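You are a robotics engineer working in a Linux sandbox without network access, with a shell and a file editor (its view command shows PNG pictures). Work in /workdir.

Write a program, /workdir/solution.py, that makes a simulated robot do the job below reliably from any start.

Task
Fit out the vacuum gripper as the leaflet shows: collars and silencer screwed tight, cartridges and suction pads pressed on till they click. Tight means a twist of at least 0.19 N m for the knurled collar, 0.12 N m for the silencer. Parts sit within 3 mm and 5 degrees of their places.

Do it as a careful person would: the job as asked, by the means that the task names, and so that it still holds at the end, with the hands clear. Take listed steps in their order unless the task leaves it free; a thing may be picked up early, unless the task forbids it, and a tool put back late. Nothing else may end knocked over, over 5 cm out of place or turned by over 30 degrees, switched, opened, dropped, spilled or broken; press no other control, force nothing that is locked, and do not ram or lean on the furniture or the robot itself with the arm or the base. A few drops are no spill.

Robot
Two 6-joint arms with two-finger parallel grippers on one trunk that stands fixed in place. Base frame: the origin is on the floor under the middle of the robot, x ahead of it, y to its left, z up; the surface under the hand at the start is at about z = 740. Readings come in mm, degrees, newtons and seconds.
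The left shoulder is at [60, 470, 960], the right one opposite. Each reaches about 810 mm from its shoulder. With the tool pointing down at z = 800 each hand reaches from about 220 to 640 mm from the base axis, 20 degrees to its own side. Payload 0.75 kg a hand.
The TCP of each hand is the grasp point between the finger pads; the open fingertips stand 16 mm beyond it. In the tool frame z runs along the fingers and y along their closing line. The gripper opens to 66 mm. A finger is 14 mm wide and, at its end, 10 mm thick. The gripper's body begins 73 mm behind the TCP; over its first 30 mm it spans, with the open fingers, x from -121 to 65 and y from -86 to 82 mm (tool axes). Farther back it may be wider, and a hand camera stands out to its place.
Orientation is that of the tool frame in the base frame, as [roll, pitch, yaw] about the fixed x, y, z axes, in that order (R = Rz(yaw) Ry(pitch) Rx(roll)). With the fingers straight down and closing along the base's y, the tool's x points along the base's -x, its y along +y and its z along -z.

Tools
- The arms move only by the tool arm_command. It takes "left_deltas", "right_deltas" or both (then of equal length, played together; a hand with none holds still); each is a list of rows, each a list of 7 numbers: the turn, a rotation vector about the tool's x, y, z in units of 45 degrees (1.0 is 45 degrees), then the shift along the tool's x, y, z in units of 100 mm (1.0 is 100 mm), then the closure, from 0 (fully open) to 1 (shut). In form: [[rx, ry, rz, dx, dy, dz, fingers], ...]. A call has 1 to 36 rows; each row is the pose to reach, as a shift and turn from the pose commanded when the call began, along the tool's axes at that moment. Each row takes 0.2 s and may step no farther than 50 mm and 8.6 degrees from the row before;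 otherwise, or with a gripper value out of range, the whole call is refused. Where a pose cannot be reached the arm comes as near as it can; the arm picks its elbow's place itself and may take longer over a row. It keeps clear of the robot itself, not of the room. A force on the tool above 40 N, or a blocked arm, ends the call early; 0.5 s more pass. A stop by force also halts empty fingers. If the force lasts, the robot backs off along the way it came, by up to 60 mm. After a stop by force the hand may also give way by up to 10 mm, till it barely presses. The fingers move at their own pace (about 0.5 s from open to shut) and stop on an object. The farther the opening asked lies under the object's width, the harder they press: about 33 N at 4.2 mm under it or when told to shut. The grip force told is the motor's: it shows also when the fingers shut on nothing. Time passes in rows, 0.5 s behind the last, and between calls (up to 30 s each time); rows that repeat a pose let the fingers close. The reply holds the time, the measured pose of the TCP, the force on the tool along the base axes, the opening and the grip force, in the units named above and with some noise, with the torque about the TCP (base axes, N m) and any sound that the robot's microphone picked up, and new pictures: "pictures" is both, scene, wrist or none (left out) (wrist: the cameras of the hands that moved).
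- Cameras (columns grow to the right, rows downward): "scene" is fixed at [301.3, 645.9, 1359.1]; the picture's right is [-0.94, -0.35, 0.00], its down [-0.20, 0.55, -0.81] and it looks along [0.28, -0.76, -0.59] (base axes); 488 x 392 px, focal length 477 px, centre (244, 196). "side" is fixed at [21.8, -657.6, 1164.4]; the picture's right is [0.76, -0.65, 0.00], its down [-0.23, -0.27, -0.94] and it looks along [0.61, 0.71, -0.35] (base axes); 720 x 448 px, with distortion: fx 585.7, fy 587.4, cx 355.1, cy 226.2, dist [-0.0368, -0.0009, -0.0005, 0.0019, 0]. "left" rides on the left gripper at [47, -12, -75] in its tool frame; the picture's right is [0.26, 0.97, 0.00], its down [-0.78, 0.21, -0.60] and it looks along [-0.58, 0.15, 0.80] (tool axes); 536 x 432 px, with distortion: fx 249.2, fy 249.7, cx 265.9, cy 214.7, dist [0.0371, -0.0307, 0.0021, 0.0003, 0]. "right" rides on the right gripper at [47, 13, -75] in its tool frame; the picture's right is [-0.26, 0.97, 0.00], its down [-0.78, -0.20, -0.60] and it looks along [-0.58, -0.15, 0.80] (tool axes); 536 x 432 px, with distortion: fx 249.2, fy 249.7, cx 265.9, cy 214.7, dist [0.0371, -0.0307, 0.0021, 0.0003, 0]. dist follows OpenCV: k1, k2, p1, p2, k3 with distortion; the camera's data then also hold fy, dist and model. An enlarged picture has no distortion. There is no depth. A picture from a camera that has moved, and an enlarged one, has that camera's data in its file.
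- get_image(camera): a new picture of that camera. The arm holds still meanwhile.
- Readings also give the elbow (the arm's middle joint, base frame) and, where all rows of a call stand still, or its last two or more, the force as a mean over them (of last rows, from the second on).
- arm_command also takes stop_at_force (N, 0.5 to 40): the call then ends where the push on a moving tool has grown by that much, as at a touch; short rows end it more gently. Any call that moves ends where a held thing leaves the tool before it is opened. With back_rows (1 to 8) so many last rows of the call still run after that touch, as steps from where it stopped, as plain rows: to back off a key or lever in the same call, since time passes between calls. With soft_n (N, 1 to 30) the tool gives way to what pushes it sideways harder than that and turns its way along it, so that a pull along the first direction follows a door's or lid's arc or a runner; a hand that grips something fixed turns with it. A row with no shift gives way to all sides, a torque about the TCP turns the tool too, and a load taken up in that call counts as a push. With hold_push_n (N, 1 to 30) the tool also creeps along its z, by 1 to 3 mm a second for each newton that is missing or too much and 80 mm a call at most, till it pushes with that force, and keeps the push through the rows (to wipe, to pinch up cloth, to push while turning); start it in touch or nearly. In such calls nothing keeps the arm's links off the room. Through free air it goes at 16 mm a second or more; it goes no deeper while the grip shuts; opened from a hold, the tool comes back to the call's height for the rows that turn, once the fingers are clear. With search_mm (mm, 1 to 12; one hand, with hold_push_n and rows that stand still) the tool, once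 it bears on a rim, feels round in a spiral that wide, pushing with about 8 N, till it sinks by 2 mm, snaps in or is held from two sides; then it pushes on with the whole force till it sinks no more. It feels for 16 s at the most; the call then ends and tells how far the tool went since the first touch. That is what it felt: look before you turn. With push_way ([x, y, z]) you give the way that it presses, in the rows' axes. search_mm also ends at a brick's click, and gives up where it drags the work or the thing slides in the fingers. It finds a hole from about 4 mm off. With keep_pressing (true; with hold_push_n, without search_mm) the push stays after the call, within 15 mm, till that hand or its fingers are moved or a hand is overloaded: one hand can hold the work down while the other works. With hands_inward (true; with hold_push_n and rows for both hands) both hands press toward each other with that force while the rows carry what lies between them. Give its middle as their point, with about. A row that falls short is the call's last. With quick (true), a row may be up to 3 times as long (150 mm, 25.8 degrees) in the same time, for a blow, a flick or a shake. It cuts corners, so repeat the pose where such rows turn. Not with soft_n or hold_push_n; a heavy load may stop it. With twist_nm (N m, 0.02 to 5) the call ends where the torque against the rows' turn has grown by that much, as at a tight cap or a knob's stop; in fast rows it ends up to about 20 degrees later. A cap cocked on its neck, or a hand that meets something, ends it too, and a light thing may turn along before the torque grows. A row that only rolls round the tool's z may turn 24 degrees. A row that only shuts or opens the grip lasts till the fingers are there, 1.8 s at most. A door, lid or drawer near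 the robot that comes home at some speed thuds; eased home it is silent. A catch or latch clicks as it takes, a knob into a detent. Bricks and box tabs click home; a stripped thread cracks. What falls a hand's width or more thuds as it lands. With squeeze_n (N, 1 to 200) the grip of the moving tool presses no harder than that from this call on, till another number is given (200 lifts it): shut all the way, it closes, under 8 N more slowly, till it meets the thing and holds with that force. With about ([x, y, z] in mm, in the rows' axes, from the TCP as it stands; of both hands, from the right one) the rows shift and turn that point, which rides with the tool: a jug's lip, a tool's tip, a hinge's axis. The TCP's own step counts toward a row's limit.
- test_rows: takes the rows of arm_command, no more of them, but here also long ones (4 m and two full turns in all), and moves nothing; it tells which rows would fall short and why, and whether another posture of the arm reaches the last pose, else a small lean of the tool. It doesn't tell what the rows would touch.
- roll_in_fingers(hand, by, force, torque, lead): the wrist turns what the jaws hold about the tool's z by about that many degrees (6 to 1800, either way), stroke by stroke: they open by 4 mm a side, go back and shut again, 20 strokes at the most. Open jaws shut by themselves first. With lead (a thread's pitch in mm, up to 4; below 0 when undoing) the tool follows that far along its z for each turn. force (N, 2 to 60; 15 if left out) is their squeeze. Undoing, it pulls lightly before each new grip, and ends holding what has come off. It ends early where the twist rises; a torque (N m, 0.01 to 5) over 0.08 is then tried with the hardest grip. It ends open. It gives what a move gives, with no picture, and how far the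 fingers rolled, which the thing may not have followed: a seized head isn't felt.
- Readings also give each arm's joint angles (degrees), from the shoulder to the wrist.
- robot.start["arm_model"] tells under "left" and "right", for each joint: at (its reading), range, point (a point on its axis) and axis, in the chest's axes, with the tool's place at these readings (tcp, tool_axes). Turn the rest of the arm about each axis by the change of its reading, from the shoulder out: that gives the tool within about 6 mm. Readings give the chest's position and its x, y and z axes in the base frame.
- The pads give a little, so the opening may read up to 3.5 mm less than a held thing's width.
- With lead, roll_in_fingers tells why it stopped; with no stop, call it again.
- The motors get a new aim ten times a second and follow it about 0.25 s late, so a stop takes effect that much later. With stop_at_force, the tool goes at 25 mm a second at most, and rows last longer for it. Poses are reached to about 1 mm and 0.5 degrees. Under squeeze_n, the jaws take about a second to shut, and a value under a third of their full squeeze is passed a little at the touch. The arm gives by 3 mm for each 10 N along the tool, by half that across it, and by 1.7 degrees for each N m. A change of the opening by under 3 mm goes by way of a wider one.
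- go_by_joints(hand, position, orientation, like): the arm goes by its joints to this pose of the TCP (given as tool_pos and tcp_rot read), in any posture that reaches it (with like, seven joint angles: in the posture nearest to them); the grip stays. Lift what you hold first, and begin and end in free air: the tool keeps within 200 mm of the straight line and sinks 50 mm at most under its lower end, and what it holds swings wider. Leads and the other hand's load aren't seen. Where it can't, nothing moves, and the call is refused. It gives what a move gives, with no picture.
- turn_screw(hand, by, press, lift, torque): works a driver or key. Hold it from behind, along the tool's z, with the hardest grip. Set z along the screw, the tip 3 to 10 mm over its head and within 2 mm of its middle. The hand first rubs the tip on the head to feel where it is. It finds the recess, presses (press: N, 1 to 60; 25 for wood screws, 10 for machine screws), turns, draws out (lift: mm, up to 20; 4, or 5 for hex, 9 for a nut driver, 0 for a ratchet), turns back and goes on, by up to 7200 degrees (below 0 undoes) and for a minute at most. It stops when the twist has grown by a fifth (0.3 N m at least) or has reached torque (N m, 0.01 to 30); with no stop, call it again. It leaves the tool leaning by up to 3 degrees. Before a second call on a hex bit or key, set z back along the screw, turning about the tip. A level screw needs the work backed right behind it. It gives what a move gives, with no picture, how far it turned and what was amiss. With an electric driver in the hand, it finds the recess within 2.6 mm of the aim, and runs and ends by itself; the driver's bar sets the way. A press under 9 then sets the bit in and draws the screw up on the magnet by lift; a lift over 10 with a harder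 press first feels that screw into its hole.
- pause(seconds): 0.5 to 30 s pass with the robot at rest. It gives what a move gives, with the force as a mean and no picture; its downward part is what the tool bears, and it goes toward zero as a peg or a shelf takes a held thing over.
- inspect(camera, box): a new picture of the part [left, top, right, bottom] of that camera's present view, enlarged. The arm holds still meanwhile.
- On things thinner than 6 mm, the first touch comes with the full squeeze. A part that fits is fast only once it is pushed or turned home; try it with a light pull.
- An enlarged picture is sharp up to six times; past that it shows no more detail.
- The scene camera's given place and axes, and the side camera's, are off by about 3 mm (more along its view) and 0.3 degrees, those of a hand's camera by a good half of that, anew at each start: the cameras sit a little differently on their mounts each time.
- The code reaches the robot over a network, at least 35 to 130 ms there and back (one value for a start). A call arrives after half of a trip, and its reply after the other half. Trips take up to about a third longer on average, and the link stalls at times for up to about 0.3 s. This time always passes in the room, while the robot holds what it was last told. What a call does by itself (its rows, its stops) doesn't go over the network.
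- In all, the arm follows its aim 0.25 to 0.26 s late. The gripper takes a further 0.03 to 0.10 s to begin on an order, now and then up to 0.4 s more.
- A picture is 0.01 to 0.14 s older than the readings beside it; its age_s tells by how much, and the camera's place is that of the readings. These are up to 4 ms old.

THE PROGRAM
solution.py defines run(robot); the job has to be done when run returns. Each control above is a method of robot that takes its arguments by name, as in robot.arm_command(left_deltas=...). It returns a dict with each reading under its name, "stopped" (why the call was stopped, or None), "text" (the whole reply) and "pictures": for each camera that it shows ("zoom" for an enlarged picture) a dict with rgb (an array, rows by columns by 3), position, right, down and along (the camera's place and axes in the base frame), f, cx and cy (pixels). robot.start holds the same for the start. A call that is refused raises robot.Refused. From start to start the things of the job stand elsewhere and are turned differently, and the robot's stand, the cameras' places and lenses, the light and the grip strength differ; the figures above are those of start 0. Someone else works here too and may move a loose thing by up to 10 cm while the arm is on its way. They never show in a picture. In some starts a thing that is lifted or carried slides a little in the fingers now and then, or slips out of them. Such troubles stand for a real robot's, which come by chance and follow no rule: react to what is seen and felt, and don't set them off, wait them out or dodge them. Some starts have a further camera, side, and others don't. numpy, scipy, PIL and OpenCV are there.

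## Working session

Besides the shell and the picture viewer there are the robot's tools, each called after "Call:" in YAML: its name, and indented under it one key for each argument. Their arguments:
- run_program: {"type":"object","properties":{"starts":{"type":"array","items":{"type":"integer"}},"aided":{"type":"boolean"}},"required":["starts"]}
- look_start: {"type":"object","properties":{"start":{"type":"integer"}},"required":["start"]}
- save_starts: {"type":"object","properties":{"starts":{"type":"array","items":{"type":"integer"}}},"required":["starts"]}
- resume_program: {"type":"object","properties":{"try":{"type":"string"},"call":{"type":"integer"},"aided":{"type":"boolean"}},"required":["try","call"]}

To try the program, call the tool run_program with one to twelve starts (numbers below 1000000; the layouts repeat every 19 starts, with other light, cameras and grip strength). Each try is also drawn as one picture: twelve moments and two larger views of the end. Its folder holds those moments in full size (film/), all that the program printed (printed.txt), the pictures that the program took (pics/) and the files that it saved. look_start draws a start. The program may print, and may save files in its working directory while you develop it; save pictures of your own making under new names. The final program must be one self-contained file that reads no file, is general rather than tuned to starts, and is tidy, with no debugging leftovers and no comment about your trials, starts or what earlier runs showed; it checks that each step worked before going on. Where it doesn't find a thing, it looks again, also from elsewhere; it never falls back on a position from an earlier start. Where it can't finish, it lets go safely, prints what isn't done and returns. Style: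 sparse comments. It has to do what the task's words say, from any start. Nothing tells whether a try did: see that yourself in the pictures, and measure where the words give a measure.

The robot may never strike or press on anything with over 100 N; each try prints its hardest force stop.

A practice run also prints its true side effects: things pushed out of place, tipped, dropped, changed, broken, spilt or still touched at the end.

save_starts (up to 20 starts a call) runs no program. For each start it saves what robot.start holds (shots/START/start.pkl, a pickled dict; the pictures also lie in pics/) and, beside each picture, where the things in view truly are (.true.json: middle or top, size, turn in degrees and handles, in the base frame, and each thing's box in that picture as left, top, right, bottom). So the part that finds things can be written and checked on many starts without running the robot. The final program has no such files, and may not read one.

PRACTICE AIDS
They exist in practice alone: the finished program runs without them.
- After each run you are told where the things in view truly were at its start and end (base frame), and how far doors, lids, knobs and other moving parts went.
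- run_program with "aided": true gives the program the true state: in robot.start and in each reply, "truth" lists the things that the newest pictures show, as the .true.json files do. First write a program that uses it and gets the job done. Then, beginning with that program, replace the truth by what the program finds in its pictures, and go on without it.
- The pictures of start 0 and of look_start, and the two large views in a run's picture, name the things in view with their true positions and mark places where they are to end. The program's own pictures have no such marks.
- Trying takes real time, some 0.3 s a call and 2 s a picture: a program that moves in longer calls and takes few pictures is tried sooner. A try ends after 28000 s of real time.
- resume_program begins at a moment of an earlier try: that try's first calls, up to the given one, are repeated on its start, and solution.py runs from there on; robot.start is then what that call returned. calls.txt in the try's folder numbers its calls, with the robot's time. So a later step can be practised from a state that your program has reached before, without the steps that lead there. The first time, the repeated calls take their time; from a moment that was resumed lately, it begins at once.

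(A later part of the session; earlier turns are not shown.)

```bash
cd /workdir/runs/029_start55/pics; python3 ../../../mont.py /workdir/v/s55a.png 3 0.9 1.0 897_right.png 899_right.png 908_left.png 910_left.png 919_scene.png 920_zoom.png 922_right.png 923_zoom.png 924_zoom.png; python3 ../../../mont.py /workdir/v/s55b.png 3 0.9 1.0 925_zoom.png 926_zoom.png 927_zoom.png 928_zoom.png 931_left.png 933_left.png 936_right.png 939_right.png 942_left.png 945_right.png 947_right.png 950_left.png; cd /workdir; cat src/a_head.py src/c_model.py
```

```text
"""Fits out the vacuum gripper: silencer, cartridges, sleeves, collars, suction pads."""
from dataclasses import dataclass
from functools import cached_property, lru_cache
from itertools import chain, product

import cv2
import numpy as np
from scipy.spatial.transform import Rotation

cv2.setNumThreads(1)
UP = np.array([0.0, 0.0, 1.0])
DEG = np.pi / 180


def rot(v):
    return cv2.Rodrigues(np.asarray(v, float))[0]


def rotvec(R):
    return Rotation.from_matrix(R).as_rotvec()


def frame(R=None, p=(0, 0, 0)):
    T = np.eye(4)
    if R is not None:
        T[:3, :3] = R
    T[:3, 3] = p
    return T


def inv(T):
    return frame(T[:3, :3].T, -T[:3, :3].T @ T[:3, 3])


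def apply(T, P):
    return np.asarray(P, float) @ T[:3, :3].T + T[:3, 3]


def nudge(T, d):
    """Shift by d[:3] and turn by d[3:] about the frame's own origin, in outer axes."""
    return frame(rot(d[3:]) @ T[:3, :3], T[:3, 3] + d[:3])


def gap(A, B):
    """The nudge that takes B to A."""
    return np.r_[A[:3, 3] - B[:3, 3], rotvec(A[:3, :3] @ B[:3, :3].T)]


def flat(x, y, yaw=0.0, z=0.0):
    return frame(rot(UP * yaw), (x, y, z))


def slant(T):
    return np.arccos(min(abs(T[2, 2]), 1)) / DEG


def standing(T):
    return T[2, 2] > 0.85


def unit(v):
    return v / np.maximum(np.linalg.norm(v, axis=-1, keepdims=True), 1e-9)


def first(row):
    return row[0]


# ---------------------------------------------------------------- the things of the job (mm)

TABLE = 740.0
TOP = 64.0
POSTS = [(x, y) for y in (88, -88) for x in (50, -50)]
RED, ORANGE, BRASS, YELLOW, BLUE = 1, 19, 43, 52, 219
HERE = np.eye(4)


def frame_shape():
    s = Shape().box((-22, -74, TOP - 22), (22, 74, TOP - 0.5), (0, 30, 0), 0.7)
    s.box((-49.3, -59.6, 0), (49.3, 59.6, 8), (18, 20, 0), 0.5).cone(24, 8, 24, 42, 0)
    s.box((-67.8, 73.5, TOP - 18), (67.8, 102.8, TOP), (26, 6, 4), 0.7)
    s.box((-67.8, -102.8, TOP - 18), (67.8, -73.5, TOP), (26, 6, 4), 0.7)
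    for at in POSTS:
        s.cone(4.9, TOP, 4.9, TOP + 35.5, 12, at).circle(4.9, TOP, 14, 0.7, at)
        s.cone(4.0, TOP + 41, 1.9, TOP + 48.2, 4, at).circle(1.9, TOP + 48.2, 10, 0.7, at)
    for hue, y, bore in ((RED, 44, 9.1), (YELLOW, -44, 6.5)):
        s.circle(13.3, TOP + 0.2, 36, 1.5, (0, y)).circle(bore, TOP + 0.2, 24, 1.0, (0, y))
        for x in (-11, 11):
            s.tint(hue, (x, y, TOP)).tint(hue, (0, y + x, TOP))
    return s.circle(5.1, TOP - 0.7, 16)


def ring_shape(r, h, hue):
    s = Shape().cone(r, 0, r, h, int(h / 3)).tint(hue, (0, 0, h / 2))
    return s.circle(r - 0.4, 0, 26).circle(r - 0.4, h, 26).circle(5, h, 16, 0.6)


def pad_shape(lip, ridge):
    s = Shape().cone(8, 0, 8, 11, 4).circle(8, 0, 20).cone(ridge - 5, 11, ridge - 5, 35, 0)
    for z in (16.4, 24.8):
        s.cone(ridge, z - 1, ridge, z + 1, 0).circle(ridge, z, 36)
    return s.cone(lip, 35, lip, 36, 0).circle(lip, 36, 44).circle(2.7, 30, 14)


def cartridge_shape(h, stub, hue):
    s = Shape().cone(stub, 0, stub, 16, 4).cone(10.3, 16, 10.3, h - 1.5, 8).tint(hue, (0, 0, h - 8))
    return s.circle(10.3, 16, 26).circle(8.6, h, 26, 0.6).circle(3.8, h, 14)


def silencer_shape():
    s = Shape().cone(4.9, 0, 4.9, 8, 3).cone(9, 8, 9, 14, 0).cone(10, 14, 10, 50.5, 12)
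    return s.circle(7.6, 52, 26, 0.6).circle(9.9, 50, 26).circle(10, 14, 26, 0.5)


def leaflet_shape():
    s = Shape()
    s.line((0, -210, 2), (0, 210, 2), 50, 1.0)
    for y in (-210, 210):
        s.line((0, y, 2), (150, y, 262), 25, 1.0)
    s.blocks = np.array([(0.577 * z - 5, -215, z, 260, 215, z + 22) for z in range(0, 264, 22)], float)
    return s


SHAPES = {
    "frame": frame_shape(),
    "leaflet": leaflet_shape(),
    "sleeve board": Shape().box((-114.5, -64.5, 0), (114.5, 64.5, 14.2), (40, 24, 3), 0.6),
    "pad board": Shape().box((-114.4, -74.5, 0), (51, 74.5, 14), (30, 26, 3), 0.6)
    .box((51, -74.5, 0), (114.4, 74.5, 26), (12, 26, 4), 0.6),
    "sleeve": ring_shape(9.5, 22, BLUE),
    "collar": ring_shape(12.5, 12, BRASS),
    "large pad": pad_shape(21, 19.2),
    "small pad": pad_shape(15, 13.7).tint(ORANGE, (0, 0, 30)),
    "ejector": cartridge_shape(42, 7.5, RED),
    "filter": cartridge_shape(36, 6, YELLOW),
    "silencer": silencer_shape(),
}
STOCK = {
    "sleeve board": [("collar" if x < 0 else "sleeve", x, y, 14) for x in (-84, -28, 28, 84) for y in (-30, 30)],
    "pad board": [("large pad", -78, -36, 14), ("large pad", -4, 36, 14), ("small pad", -78, 36, 14),
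                  ("small pad", -4, -36, 14), ("ejector", 80, 48, 10), ("silencer", 80, 0, 18),
                  ("filter", 80, -48, 10)],
}

for board, stock in STOCK.items():
    for _, x, y, z in stock:
        if z == 14:
            SHAPES[board].cone(4, z, 4, z + 10, 0, (x, y))

LEAFLET = [("silencer", (0, 0)), ("ejector", (0, 44)), ("filter", (0, -44))] + [
    (kind, at) for kind, posts in (("sleeve", POSTS), ("collar", POSTS), ("large pad", POSTS[:2]),
                                   ("small pad", POSTS[2:])) for at in posts]


@dataclass
class Part:
    """Sizes of a part, and the heights of its foot over the fixture as it goes on."""
    width: float
    height: float
    pinch: float
    mouth: float
    rest: float
    home: float
    high: float = None
    clicks: bool = False
    pitch: float = 0.0
    turn_at: float = 0.0
    light: float = 0.0
    twist: float = 0.0
    tight: float = 0.0
    hue: float = None
    painted: float = 99.0
    ends_alike: bool = False
    topples: float = 0.0

    @property
    def depth(self):
        return self.mouth - self.rest

    @property
    def turns(self):
        return (self.rest - self.home) / self.pitch

    @property
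    def upside_down(self):
        return frame(rot((np.pi, 0, 0)), UP * self.height)

    @property
    def lying(self):
        return frame(rot((0, np.pi / 2, 0)), (-self.height / 2, 0, self.width / 2))


PARTS = {
    "silencer": Part(20, 52, 24, 0, -3, -8, high=35, pitch=1.6, turn_at=41, light=13, twist=0.17, tight=0.135,
                     hue=BRASS, painted=14),
    "ejector": Part(20.6, 42, 24, 0, -16, -16, high=33, clicks=True, hue=RED),
    "filter": Part(20.6, 36, 22, 0, -16, -16, high=28, clicks=True, hue=YELLOW),
    "sleeve": Part(19, 22, 6, 48, 0, 0, high=13, hue=BLUE, ends_alike=True, topples=12),
    "collar": Part(25, 12, 2, 48, 31, 22, pitch=1.5, turn_at=3, light=9, twist=0.28, tight=0.21, hue=BRASS,
                   ends_alike=True, topples=28),
    "large pad": Part(42, 36, 15, 48, 36, 36, clicks=True),
    "small pad": Part(30, 36, 15, 48, 36, 36, clicks=True, hue=ORANGE),
}


@lru_cache(maxsize=None)
def innards(kind):
    """Points all through a part, and the shape of that portion of it which lacks its hue."""
    cones, plain = SHAPES[kind].cones, Shape()
    plain.cones = cones[cones[:, 5] > PARTS[kind].painted]
    return np.array([(0.7 * r * x, 0.7 * r * y, z0 + u * (z1 - z0)) for _, _, r, z0, _, z1, _ in cones
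                     for x, y in ((1, 0), (0, 1), (-1, 0), (0, -1)) for u in (0.25, 0.75)]), plain


def resting_ways(kind):
    """The poses in which a fallen part can lie on a level surface, each with the headings that differ."""
    spec = PARTS[kind]
    ways = [(HERE, [0.0])] + [(spec.upside_down, [0.0])] * (not spec.ends_alike)
    return ways + [(spec.lying, np.arange(0, 180 * len(ways), 15) * DEG)]


# Edges of one finger, in tool axes from the middle of the opening; the tips pinch at PINCH.
TIP_NEAR, TIP_FAR, TIP_SLOT = (8.28, 0.28, 17.72), (-1.51, -0.12, 16.32), (1.87, 1.97, -0.94)
FINGER_EDGES = [(TIP_FAR, TIP_NEAR, 6), (TIP_FAR, (-17.98, 4.44, -30), 22), (TIP_NEAR, (17.04, 5.49, -30), 14),
                (TIP_NEAR, (17.7, 22.37, -30), 20), (TIP_SLOT, (7.86, 4.69, -30), 12),
                (TIP_SLOT, (-8.04, 4.64, -30), 12)]
FINGER_SECTIONS = [(17.7, -1.8, 8.5, 0, 2), (-36, -20.5, 19.5, 4.5, 25), (-46, -30, 28, 5, 26), (-70, -30, 28, 6, 26)]
PINCH = np.array([3.0, 0.0, 16.5])


def finger_shape(opening):
    s = Shape()
    for side in (-1, 1):
        for a, b, n in FINGER_EDGES:
            s.line(*((np.array([a, b]) + [0, opening / 2, 0]) * [1, side, 1]), n, 1.0)
    return s


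def finger_pieces(opening):
    """The corners of the convex pieces of both fingers."""
    return [np.array([(x, side * (opening / 2 + y), z) for z, *xy in piece for x in xy[:2] for y in xy[2:]])
            for side in (-1, 1) for piece in (FINGER_SECTIONS[:2], FINGER_SECTIONS[1:])]


@lru_cache(maxsize=None)
def hand_points(hand, opening):
    """Points all over the gripper, each with the room that it is to keep."""
    side = 1 if hand == "right" else -1
    boxes = [(-25, -86, -103, 25, 86, -72), (-38, -50, -103, 38, 50, -96), (42, 0, -95, 66, 28 * side, -70),
             (-125, -23, -145, -65, 23, -95), (-65, -23, -145, 35, 23, -110)]
    slices = [(z, -42, 42, -42, 42, 20) for z in range(-240, -150, 20)]
    for x0, y0, z0, x1, y1, z1 in boxes:
        slices += [(z, x0, x1, y0, y1, 9) for z in np.linspace(z0, z1, 4)]
    sections = np.array(FINGER_SECTIONS[::-1])
    for z in np.r_[17.7:-73:-6]:
        x0, x1, y0, y1 = (np.interp(z, sections[:, 0], sections[:, k]) for k in range(1, 5))
        slices += [(z, x0, x1, way * (opening / 2 + y0), way * (opening / 2 + y1), 8) for way in (-1, 1)]
    P = np.array([(x, y, z) for z, x0, x1, y0, y1, step in slices
                  for x in np.linspace(x0, x1, int(abs(x1 - x0) / step) + 2)
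                  for y in np.linspace(y0, y1, int(abs(y1 - y0) / step) + 2)])
    return P, np.interp(P[:, 2], (-70, 0, 12), (10, 3, 0))
```

View /workdir/v/s55a.png

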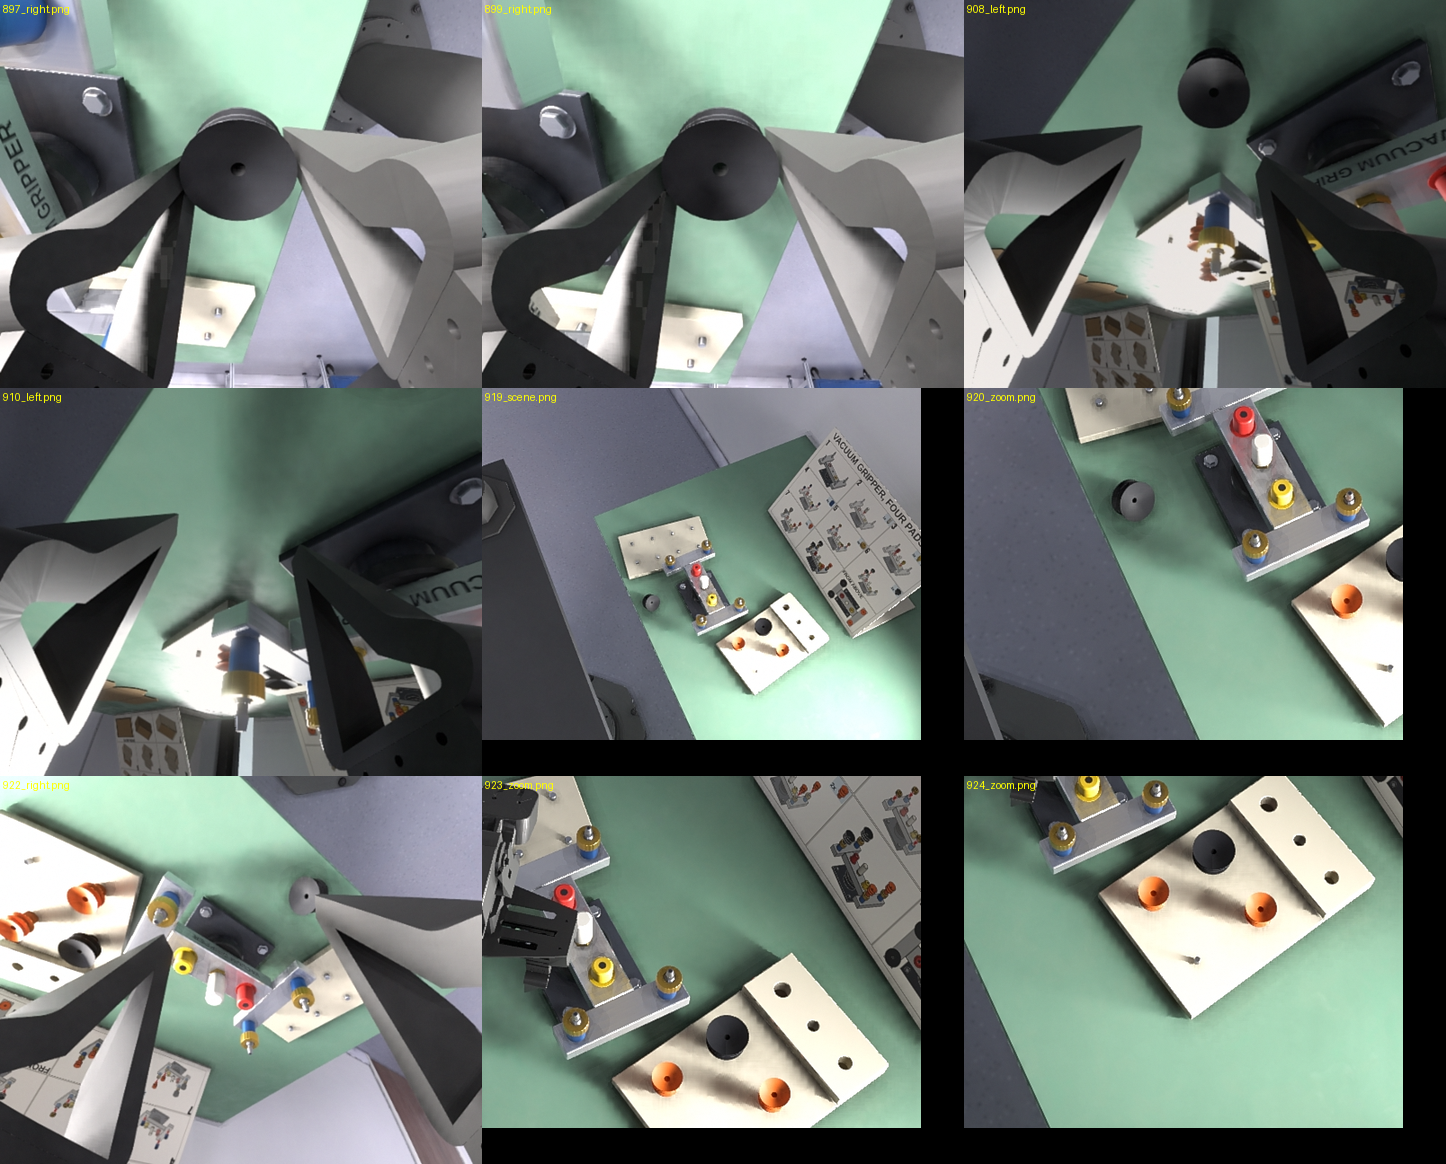

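View /workdir/v/s55b.png

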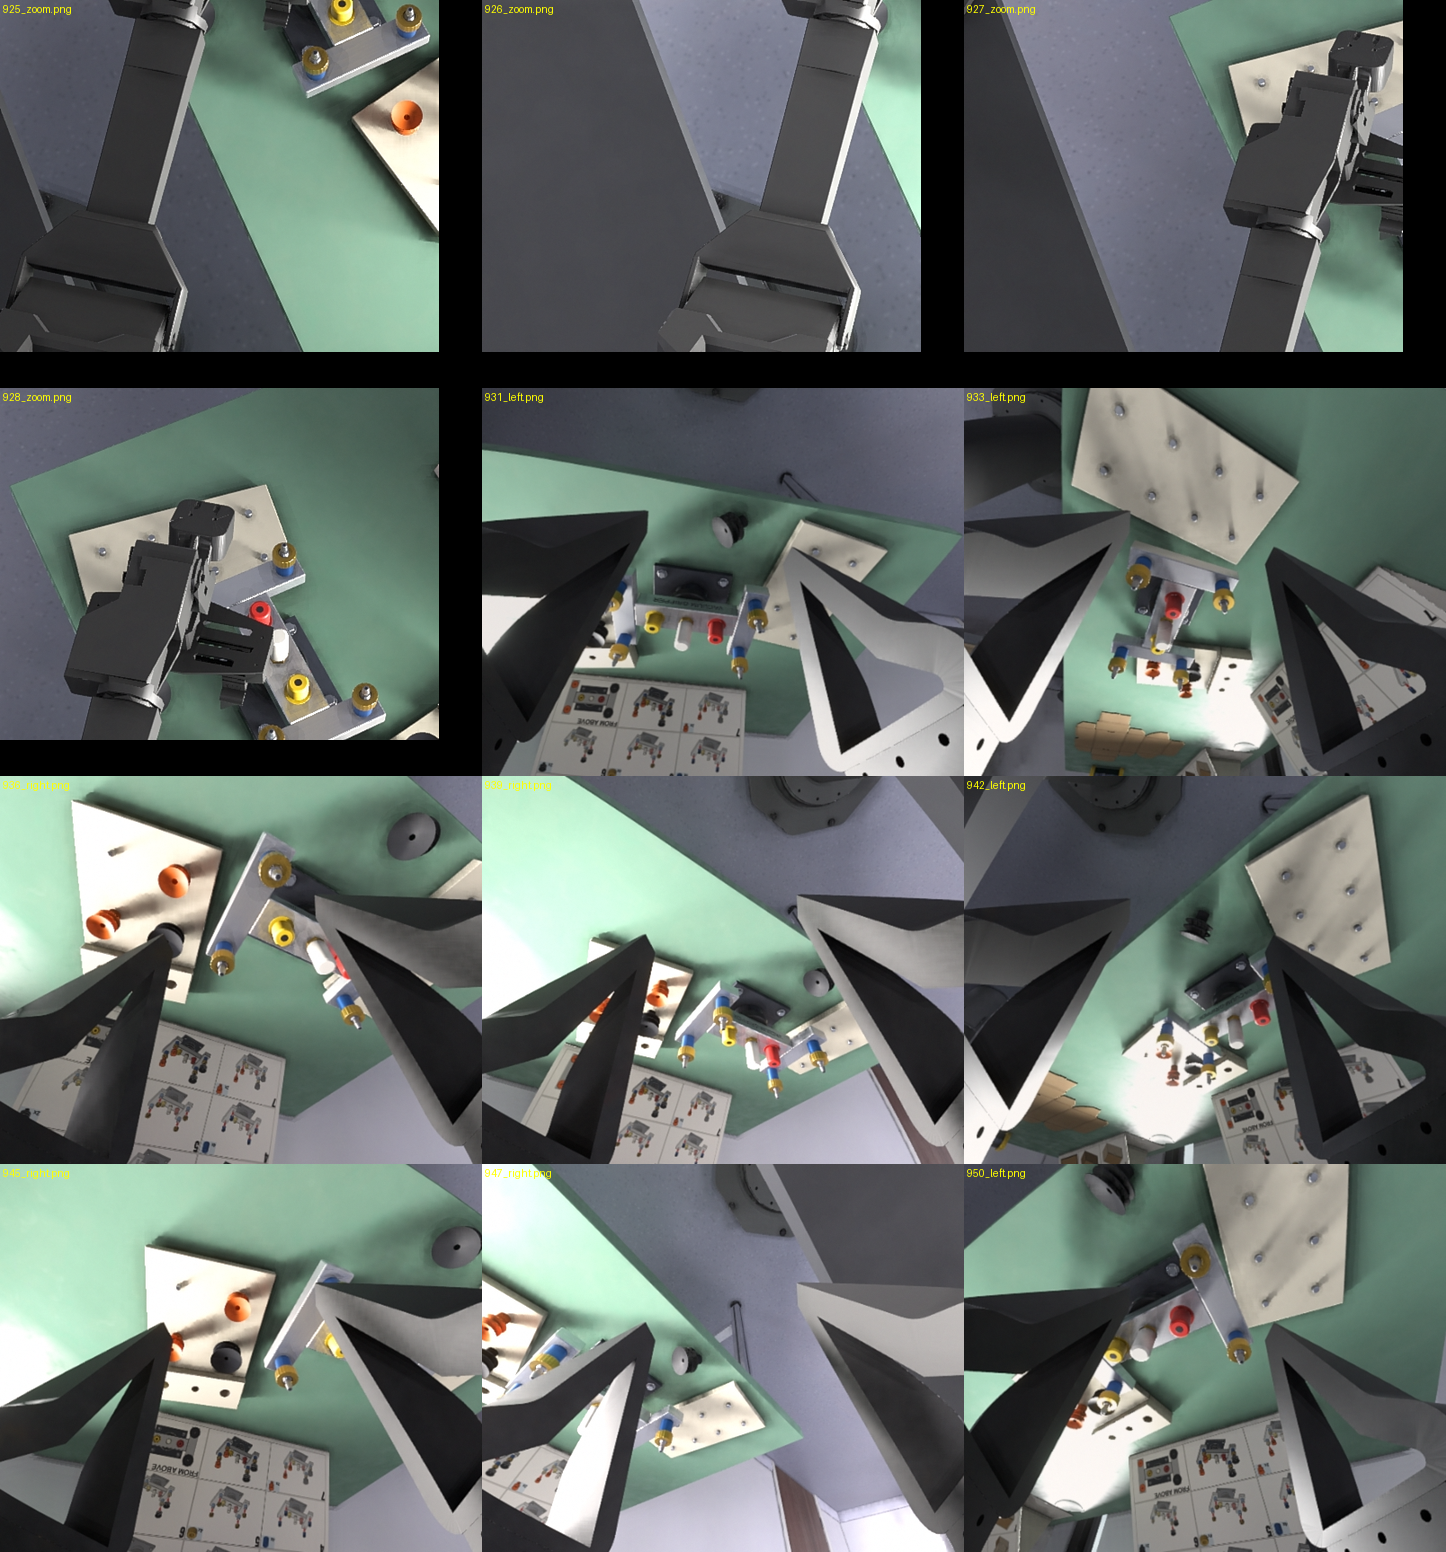

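```bash
cd /workdir; cat src/d_see.py src/b_shape.py; cat runs/029_start55/pics/920_zoom.json; cat runs/029_start55/pics/931_left.json; cat replay.py; cat build.sh
```

```text
# ---------------------------------------------------------------- seeing

class View:
    """One picture with its lens."""

    def __init__(self, pic):
        self.rgb = pic["rgb"]
        self.focal = np.array([pic["f"], pic.get("fy", pic["f"])])
        self.centre = np.array([pic["cx"], pic["cy"]]) - 0.5
        self.dist = pic.get("dist", [0] * 5)
        u, _, vt = np.linalg.svd(np.array([pic["right"], pic["down"], pic["along"]], float).T)
        self.pose = frame(u @ vt, pic["position"])
        self.size = np.array(self.rgb.shape[1::-1])
        self.tone = cv2.GaussianBlur(np.sqrt(self.rgb.astype(np.float32) + 12), (0, 0), 0.7)
        self.maps, self.hues, self.fingers = None, {}, ()

    def pixels(self, Q):
        x, y = (Q[:, :2] / np.maximum(Q[:, 2:], 1.0)).T
        k1, k2, p1, p2, k3 = self.dist
        r2 = np.minimum(x * x + y * y, 2.5)
        g = 1 + r2 * (k1 + r2 * (k2 + r2 * k3))
        return self.focal * np.c_[x * g + 2 * p1 * x * y + p2 * (r2 + 2 * x * x),
                                  y * g + p1 * (r2 + 2 * y * y) + 2 * p2 * x * y] + self.centre

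    def tint_map(self, hue):
        """A half-size map of where the picture has this hue."""
        if hue not in self.hues:
            h, s, v = cv2.split(cv2.cvtColor(self.rgb.astype(np.float32) / 255, cv2.COLOR_RGB2HSV))
            like = np.exp(-0.5 * (((h - hue + 180) % 360 - 180) / 9) ** 2) * np.clip((s - 0.25) / 0.2, 0, 1)
            like = cv2.dilate(cv2.blur(like * (v > 0.12), (2, 2)), np.ones((5, 5), np.uint8))
            self.hues[hue] = np.pad(like[::2, ::2], 1)
        return self.hues[hue]

    def tinted(self, hue, Q):
        at = (self.pixels(Q) / 2 + 1).astype(np.float32)[None]
        return cv2.remap(self.tint_map(hue), at, None, cv2.INTER_LINEAR)[0]

    def crossings(self, uv, normal, reach):
        """Offsets and strengths of the edges met along each normal."""
        steps = np.arange(-reach - 1, reach + 2)[None, :, None] * normal[:, None]
        along = np.c_[-normal[:, 1], normal[:, 0]]
        strip = sum(cv2.remap(self.tone, ((uv + o * along)[:, None] + steps).astype(np.float32), None,
                              cv2.INTER_LINEAR, borderMode=cv2.BORDER_REPLICATE) for o in (-1.2, 0, 1.2))
        g = np.linalg.norm(strip[:, 2:] - strip[:, :-2], axis=2) / 3
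        a, b, c = g[:, :-2], g[:, 1:-1], g[:, 2:]
        peak = (b > a) & (b >= c)
        offset = np.arange(1 - reach, reach) + peak * 0.5 * (a - c) / np.minimum(a - 2 * b + c, -1e-6)
        strength = peak * b * b / (b * b + 0.6)
        keep = np.argsort(-strength, axis=1)[:, :6]
        return np.take_along_axis(offset, keep, 1), np.take_along_axis(strength, keep, 1)

    def edge_maps(self):
        """Half-size maps of edge strength for six directions, less their clutter."""
        if self.maps is None:
            gx, gy = (cv2.Sobel(self.tone, cv2.CV_32F, *o, scale=0.25) for o in ((1, 0), (0, 1)))
            xx, yy, xy = (gx * gx).sum(2), (gy * gy).sum(2), (gx * gy).sum(2)
            size, angle = np.hypot(xx - yy, 2 * xy), np.arctan2(2 * xy, xx - yy)
            maps = []
            for k in range(6):
                m = size / (size + 1.2) * np.maximum(np.cos(angle - k * np.pi / 3), 0) ** 2
                m = cv2.dilate(m.astype(np.float32), np.ones((3, 3), np.uint8))[::2, ::2]
                maps.append(np.pad(cv2.GaussianBlur(m, (0, 0), 1.0) - cv2.GaussianBlur(m, (0, 0), 6), 1))
            self.maps = np.array(maps)
        return self.maps


class Body:
    """Shapes that move together. free holds, as columns, the nudges it may be off by (one sigma)."""

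    def __init__(self, pose, items, free=None):
        self.pose, self.items = pose, items
        self.free = np.zeros((6, 0)) if free is None else free


def on_table(shift, turn=0.0):
    return np.diag([shift, shift, 0, 0, 0, turn * DEG])[:, [0, 1, 5]]


def behind_fingers(Q, fingers, margin):
    """Which points (camera axes) the convex pieces of the fingers cover."""
    xy = Q[:, :2] / np.maximum(Q[:, 2:], 1.0)
    covered = np.zeros(len(Q), bool)
    for V in fingers:
        H = cv2.convexHull((V[:, :2] / V[:, 2:]).astype(np.float32))[:, 0].astype(float)
        side = unit(np.roll(H, -1, 0) - H)
        out = np.c_[side[:, 1], -side[:, 0]]
        covered |= (xy @ out.T - (H * out).sum(1) < margin).all(1)
    return covered


class Fit:
    """Lays the edges of some bodies onto a picture, by moving the camera and the bodies."""

    def __init__(self, view, eye, free, bodies, screens=(), margin=0.02):
        self.view, self.eye0, self.bodies = view, eye, bodies
        self.frees = [free] + [b.free for b in bodies]
        self.cuts = np.cumsum([0] + [f.shape[1] for f in self.frees])
        self.screens, self.margin = list(screens), margin
        self.put(np.zeros(self.cuts[-1]))
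        self.score, self.spread = 0.0, np.eye(self.cuts[-1])
        self.hits = self.weights = np.zeros(0)
        self.owner = np.zeros((0, 2), int)

    def put(self, x):
        self.x = x
        moves = [f @ x[a:b] for f, a, b in zip(self.frees, self.cuts, self.cuts[1:])]
        self.eye = nudge(self.eye0, moves[0])
        self.poses = [nudge(b.pose, m) for b, m in zip(self.bodies, moves[1:])]

    def visible(self, P, solids):
        """Which of the points are in the picture, and hidden by neither the fingers nor the solids."""
        Q = apply(inv(self.eye), P)
        uv = self.view.pixels(Q)
        seen = (Q[:, 2] > 20) & (uv > 4).all(1) & (uv < self.view.size - 5).all(1)
        seen &= ~behind_fingers(Q, self.view.fingers, self.margin)
        for shape, pose in solids:
            k, back = np.flatnonzero(seen), inv(pose)
            seen[k] = ~shape.hides(apply(back, P[k]), apply(back, self.eye[:3, 3]))
        return seen

    def sample(self):
        """Picks the edge points that are in plain view."""
        solids, rows = list(self.screens), [np.zeros((0, 9))]
        for i, (body, pose) in enumerate(zip(self.bodies, self.poses)):
            for j, (shape, place) in enumerate(body.items):
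                solids.append((shape, pose @ place))
                e = shape.outline(apply(inv(pose @ place), self.eye[:3, 3]))
                e = e[e[:, 6] > 0]
                rows.append(np.c_[apply(place, e[:, :3]), e[:, 3:6] @ place[:3, :3].T, e[:, 6],
                                  np.full(len(e), i), np.full(len(e), j)])
        self.take(np.vstack(rows))
        self.take(self.rows[self.visible(self.placed()[0], solids)])
        return len(self.rows) >= 12

    def take(self, rows):
        self.rows, self.weights, self.owner = rows, rows[:, 6], rows[:, 7:].astype(int)
        self.hits = np.zeros(len(rows))

    def placed(self):
        T = np.array(self.poses)[self.owner[:, 0]]
        arm, tangent = (np.einsum("nij,nj->ni", T[:, :3, :3], self.rows[:, k:k + 3]) for k in (0, 3))
        return arm + T[:, :3, 3], tangent, arm

    def flow(self):
        """Pixels of the points, their normals, and how they move with each unknown."""
        P, tangent, arm = self.placed()
        to_eye = inv(self.eye)
        Q = apply(to_eye, P)
        uv = self.view.pixels(Q)
        G = np.stack([(self.view.pixels(Q + 0.01 * a) - uv) / 0.01 for a in self.eye[:3, :3]], 2)
        t = unit(np.einsum("nij,nj->ni", G, tangent))
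        J = np.zeros((len(P), 2, len(self.x)))
        for i, (free, a, b) in enumerate(zip(self.frees, self.cuts, self.cuts[1:])):
            if b > a:
                k = self.owner[:, 0] == i - 1 if i else slice(None)
                lever = arm[k] if i else P - self.eye[:3, 3]
                J[k, :, a:b] = (1 if i else -1) * np.concatenate([G[k], np.cross(lever[:, None], G[k])], 2) @ free
        return uv, np.c_[t[:, 1], -t[:, 0]], J

    def settle(self, widths):
        uv, normal, J = self.flow()
        offsets, strengths = self.view.crossings(uv, normal, int(2.2 * widths[0]) + 2)
        J = np.einsum("ni,nij->nj", normal, J)
        step = np.zeros(len(self.x))
        for width in widths:
            miss = offsets - (J @ step)[:, None]
            w = strengths * np.exp(-0.5 * (miss / width) ** 2)
            self.hits = w.max(1)
            w *= (self.weights / (w.sum(1) + 0.25) / max(width, 1.5) ** 2)[:, None]
            H = J.T @ (J * w.sum(1)[:, None]) + np.eye(len(step))
            step = np.linalg.solve(H, J.T @ (w * offsets).sum(1) - self.x)
        self.spread = np.linalg.inv(H)
        self.put(self.x + step)
        self.score = float(self.hits @ self.weights / self.weights.sum())

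    def guesses(self, count):
        """The best places on a grid along the directions in which the picture is least sure."""
        uv, normal, J = (a[::1 + len(self.rows) // 350] for a in self.flow())
        _, size, ways = np.linalg.svd(J.reshape(-1, J.shape[2]) / np.sqrt(len(J)), full_matrices=False)
        steps = np.ceil(2.8 * size[:4] / 3.5).astype(int)
        while np.prod(2 * steps + 1) > 7000:
            steps = np.floor(steps * 0.9).astype(int)
        grid = np.stack(np.meshgrid(*[np.arange(-n, n + 1) * 2.8 / max(n, 1) for n in steps]), -1)
        grid = grid.reshape(-1, len(steps))
        grid = grid[(grid ** 2).sum(1) < 11] @ ways[:len(steps)]
        maps = self.view.edge_maps()
        at = (uv / 2 + 1.5).astype(np.float32) + np.tensordot(grid.astype(np.float32) / 2, J.astype(np.float32), (1, 2))
        col, row = (np.clip(at[..., k], 0, maps.shape[2 - k] - 1).astype(np.int32) for k in (0, 1))
        way = np.round(np.arctan2(normal[:, 1], normal[:, 0]) * 6 / np.pi).astype(int) % 6
        worth = maps[way, row, col].mean(1) - 0.002 * (grid ** 2).sum(1)
        found = []
        for _ in range(count):
            k = worth.argmax()
            if np.isfinite(worth[k]):
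                found.append(self.x + grid[k])
            worth[np.linalg.norm((grid - grid[k]) @ ways.T * size, axis=1) < 8] = -np.inf
        return found

    def run(self, tries=3):
        if not self.sample():
            return self
        results = []
        for x in [self.x] + (self.guesses(tries) if tries else []):
            self.put(x)
            self.settle((5, 4, 3, 2.5, 2))
            self.settle((2.5, 2, 1.5, 1.2))
            results.append((self.score - 0.002 * self.x @ self.x, len(results), self.x))
        self.put(max(results)[2])
        self.score = 0.0
        if self.sample():
            self.settle((2.5, 2, 1.5, 1.2))
            self.settle((1.2, 1.0, 1.0))
        return self.run(8) if 0 < tries < 8 and self.score < 0.55 else self

    def support(self, body, item=None):
        """The share of a body's, or of one item's, edges that the picture bears out, and their number."""
        k = self.owner[:, 0] == body
        if item is not None:
            k &= self.owner[:, 1] == item
        return float(self.hits[k] @ self.weights[k] / max(self.weights[k].sum(), 1e-6)), int(k.sum())


# ---------------------------------------------------------------- shapes

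class Shape:
    """Boxes and turned solids, with points along the edges that a camera can see."""

    def __init__(self):
        self.edges = np.zeros((0, 7))
        self.boxes = np.zeros((0, 6))
        self.cones = np.zeros((0, 7))
        self.blocks = np.zeros((0, 6))
        self.tints = []

    def mark(self, P, tangent, weight):
        rows = np.c_[P, np.broadcast_to(tangent, P.shape), np.full(len(P), weight)]
        self.edges = np.vstack([self.edges, rows])

    def line(self, a, b, n, weight):
        a, b = np.array(a, float), np.array(b, float)
        self.mark(a + ((np.arange(n) + 0.5) / n)[:, None] * (b - a), unit(b - a), weight)

    def box(self, lo, hi, counts, weight):
        self.boxes = np.vstack([self.boxes, np.r_[lo, hi]])
        for k, n in enumerate(counts):
            i, j = (k + 1) % 3, (k + 2) % 3
            for u in (lo[i], hi[i]):
                for v in (lo[j], hi[j]):
                    a, b = np.array(lo, float), np.array(hi, float)
                    a[i] = b[i] = u
                    a[j] = b[j] = v
                    if n:
                        self.line(a, b, n, weight)
        return self

    def circle(self, r, z, n, weight=1.0, at=(0, 0)):
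        a = (np.arange(n) + 0.5) * 2 * np.pi / n
        c, s = np.cos(a), np.sin(a)
        self.mark(np.c_[at[0] + r * c, at[1] + r * s, np.full(n, z)], np.c_[-s, c, 0 * a], weight)
        return self

    def cone(self, r0, z0, r1, z1, n, at=(0, 0)):
        self.cones = np.vstack([self.cones, [at[0], at[1], r0, z0, r1, z1, n]])
        return self

    def tint(self, hue, point):
        self.tints.append((hue, point))
        return self

    def outline(self, eye):
        """Edge points, tangents and weights, with the silhouettes seen from eye."""
        cones = np.repeat(self.cones, self.cones[:, 6].astype(int), axis=0)
        if not len(cones):
            return self.edges
        x, y, r0, z0, r1, z1, _ = cones.T
        u = np.concatenate([(np.arange(n) + 0.5) / max(n, 1) for n in self.cones[:, 6].astype(int)])
        r, z, slope = r0 + u * (r1 - r0), z0 + u * (z1 - z0), (r1 - r0) / (z1 - z0)
        cos = (r + slope * (eye[2] - z)) / np.hypot(eye[0] - x, eye[1] - y)
        rows = [self.edges]
        for side in (-1, 1):
            a = np.arctan2(eye[1] - y, eye[0] - x) + side * np.arccos(np.clip(cos, -1, 1))
            c, s = np.cos(a), np.sin(a)
            rows.append(np.c_[x + r * c, y + r * s, z, unit(np.c_[slope * c, slope * s, 1 + 0 * c]),
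                              abs(cos) < 0.85])
        return np.vstack(rows)

    @cached_property
    def bounds(self):
        x, y, r0, z0, r1, z1, _ = self.cones.T
        r = np.maximum(r0, r1)
        b = np.vstack([self.boxes, self.blocks, np.c_[x - r, y - r, z0, x + r, y + r, z1]])
        return b[:, :3].min(0), b[:, 3:].max(0)

    def distance(self, P, rise=0.0):
        """How far each point stays outside the shape while it rises that far."""
        x, y, r0, z0, r1, z1, _ = self.cones.T
        side = np.hypot(P[:, :1] - x, P[:, 1:2] - y) - np.maximum(r0, r1)
        round_ones = np.stack([side, np.maximum(z0 - rise - P[:, 2:], P[:, 2:] - z1), 0 * side - 99], 2)
        b = np.vstack([self.boxes, self.blocks]) - [0, 0, rise, 0, 0, 0]
        d = np.concatenate([np.maximum(b[:, :3] - P[:, None], P[:, None] - b[:, 3:]), round_ones], 1)
        return (np.linalg.norm(np.maximum(d, 0), axis=2) + np.minimum(d.max(2), 0)).min(1)

    def hides(self, P, eye, skin=0.25):
        """Which of the points P lie behind this shape, seen from eye."""
        d = eye - P
        d = np.where(abs(d) < 1e-6, 1e-6, d)
        hidden = np.zeros(len(P), bool)
        for b in self.boxes:
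            t0, t1 = (b[:3] + skin - P) / d, (b[3:] - skin - P) / d
            hidden |= np.maximum(np.minimum(t0, t1).max(1), 0) < np.minimum(np.maximum(t0, t1).min(1), 1)
        if len(self.cones):
            x, y, r0, z0, r1, z1, _ = self.cones.T
            t0, t1 = (z0 + skin - P[:, 2:]) / d[:, 2:], (z1 - skin - P[:, 2:]) / d[:, 2:]
            lo, hi = np.maximum(np.minimum(t0, t1), 0), np.minimum(np.maximum(t0, t1), 1)
            ex, ey, dx, dy = P[:, :1] - x, P[:, 1:2] - y, d[:, :1], d[:, 1:2]
            t = np.clip(-(ex * dx + ey * dy) / (dx * dx + dy * dy), lo, hi)
            r = r0 + (r1 - r0) * (P[:, 2:] + t * d[:, 2:] - z0) / (z1 - z0) - skin
            hidden |= ((lo < hi) & ((ex + t * dx) ** 2 + (ey + t * dy) ** 2 < r * r)).any(1)
        return hidden


{"position": [280.4, -441.0, 1879.2], "right": [0.8996, -0.4367, 0.0], "down": [-0.3857, -0.7946, -0.4688], "along": [0.2047, 0.4217, -0.8833], "f": 1314.0, "cx": 324.5, "cy": 20.3, "age_s": 0.042}{"position": [263.5, 27.5, 1023.5], "right": [-0.1488, 0.9889, -0.0056], "down": [0.7726, 0.1198, 0.6235], "along": [0.6172, 0.0885, -0.7818], "f": 249.2, "cx": 265.9, "cy": 214.7, "fy": 249.7, "dist": [0.0371, -0.0307, 0.0021, 0.0003, 0], "model": "radial", "age_s": 0.034}from lib import *
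class Done(Exception): pass
def load_pic(f):
    d=json.load(open(f[:-4]+'.json')); d['rgb']=cv2.imread(f)[...,::-1].copy(); return d
def load_run(run):
    m,L,_,E=pickle.load(open(f'runs/{run}/log.pkl','rb'))
    fs=[f for f in sorted(glob.glob(f'runs/{run}/pics/*.png'),key=lambda f:int(f.split('/')[-1].split('_')[0])) if '/000_' not in f]
    it=iter(fs); out=[]
    for n,name,k,r in L:
        r=dict(r)
        if name in('get_image','inspect') or k.get('pictures'):
            f=next(it); r['file']=f
        out.append((n,name,k,r))
    return m,out,E
class Replay:
    Refused=KeyError
    def __init__(self,run):
        m,self.L,self.E=load_run(run); n=int(run.split('start')[1]); self.i=0
        self.start=self.E[0] if self.E else pickle.load(open(f'shots/{n}/start.pkl','rb'))
        self.start['arm_model']=m
        self.start['pictures']={f.split('_')[-1][:-4]:load_pic(f) for f in glob.glob(f'runs/{run}/pics/000_*.png')}
    def __getattr__(self,name):
        def call(**k):
            n,nm,kk,r=self.L[self.i]; self.i+=1
            if nm!=name or bool(k.get('pictures'))!=bool(kk.get('pictures')): raise Done((n,name,nm))
            if 'file' in r: r=dict(r,pictures={r['file'].split('_')[-1][:-4]:load_pic(r['file'])})
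            return r
        return call
#!/bin/bash
# usage: build.sh [extra files]
cd /workdir; cat src/[a-y]_*.py "$@" > solution.py; python3 -m py_compile solution.py && wc -l solution.py
```

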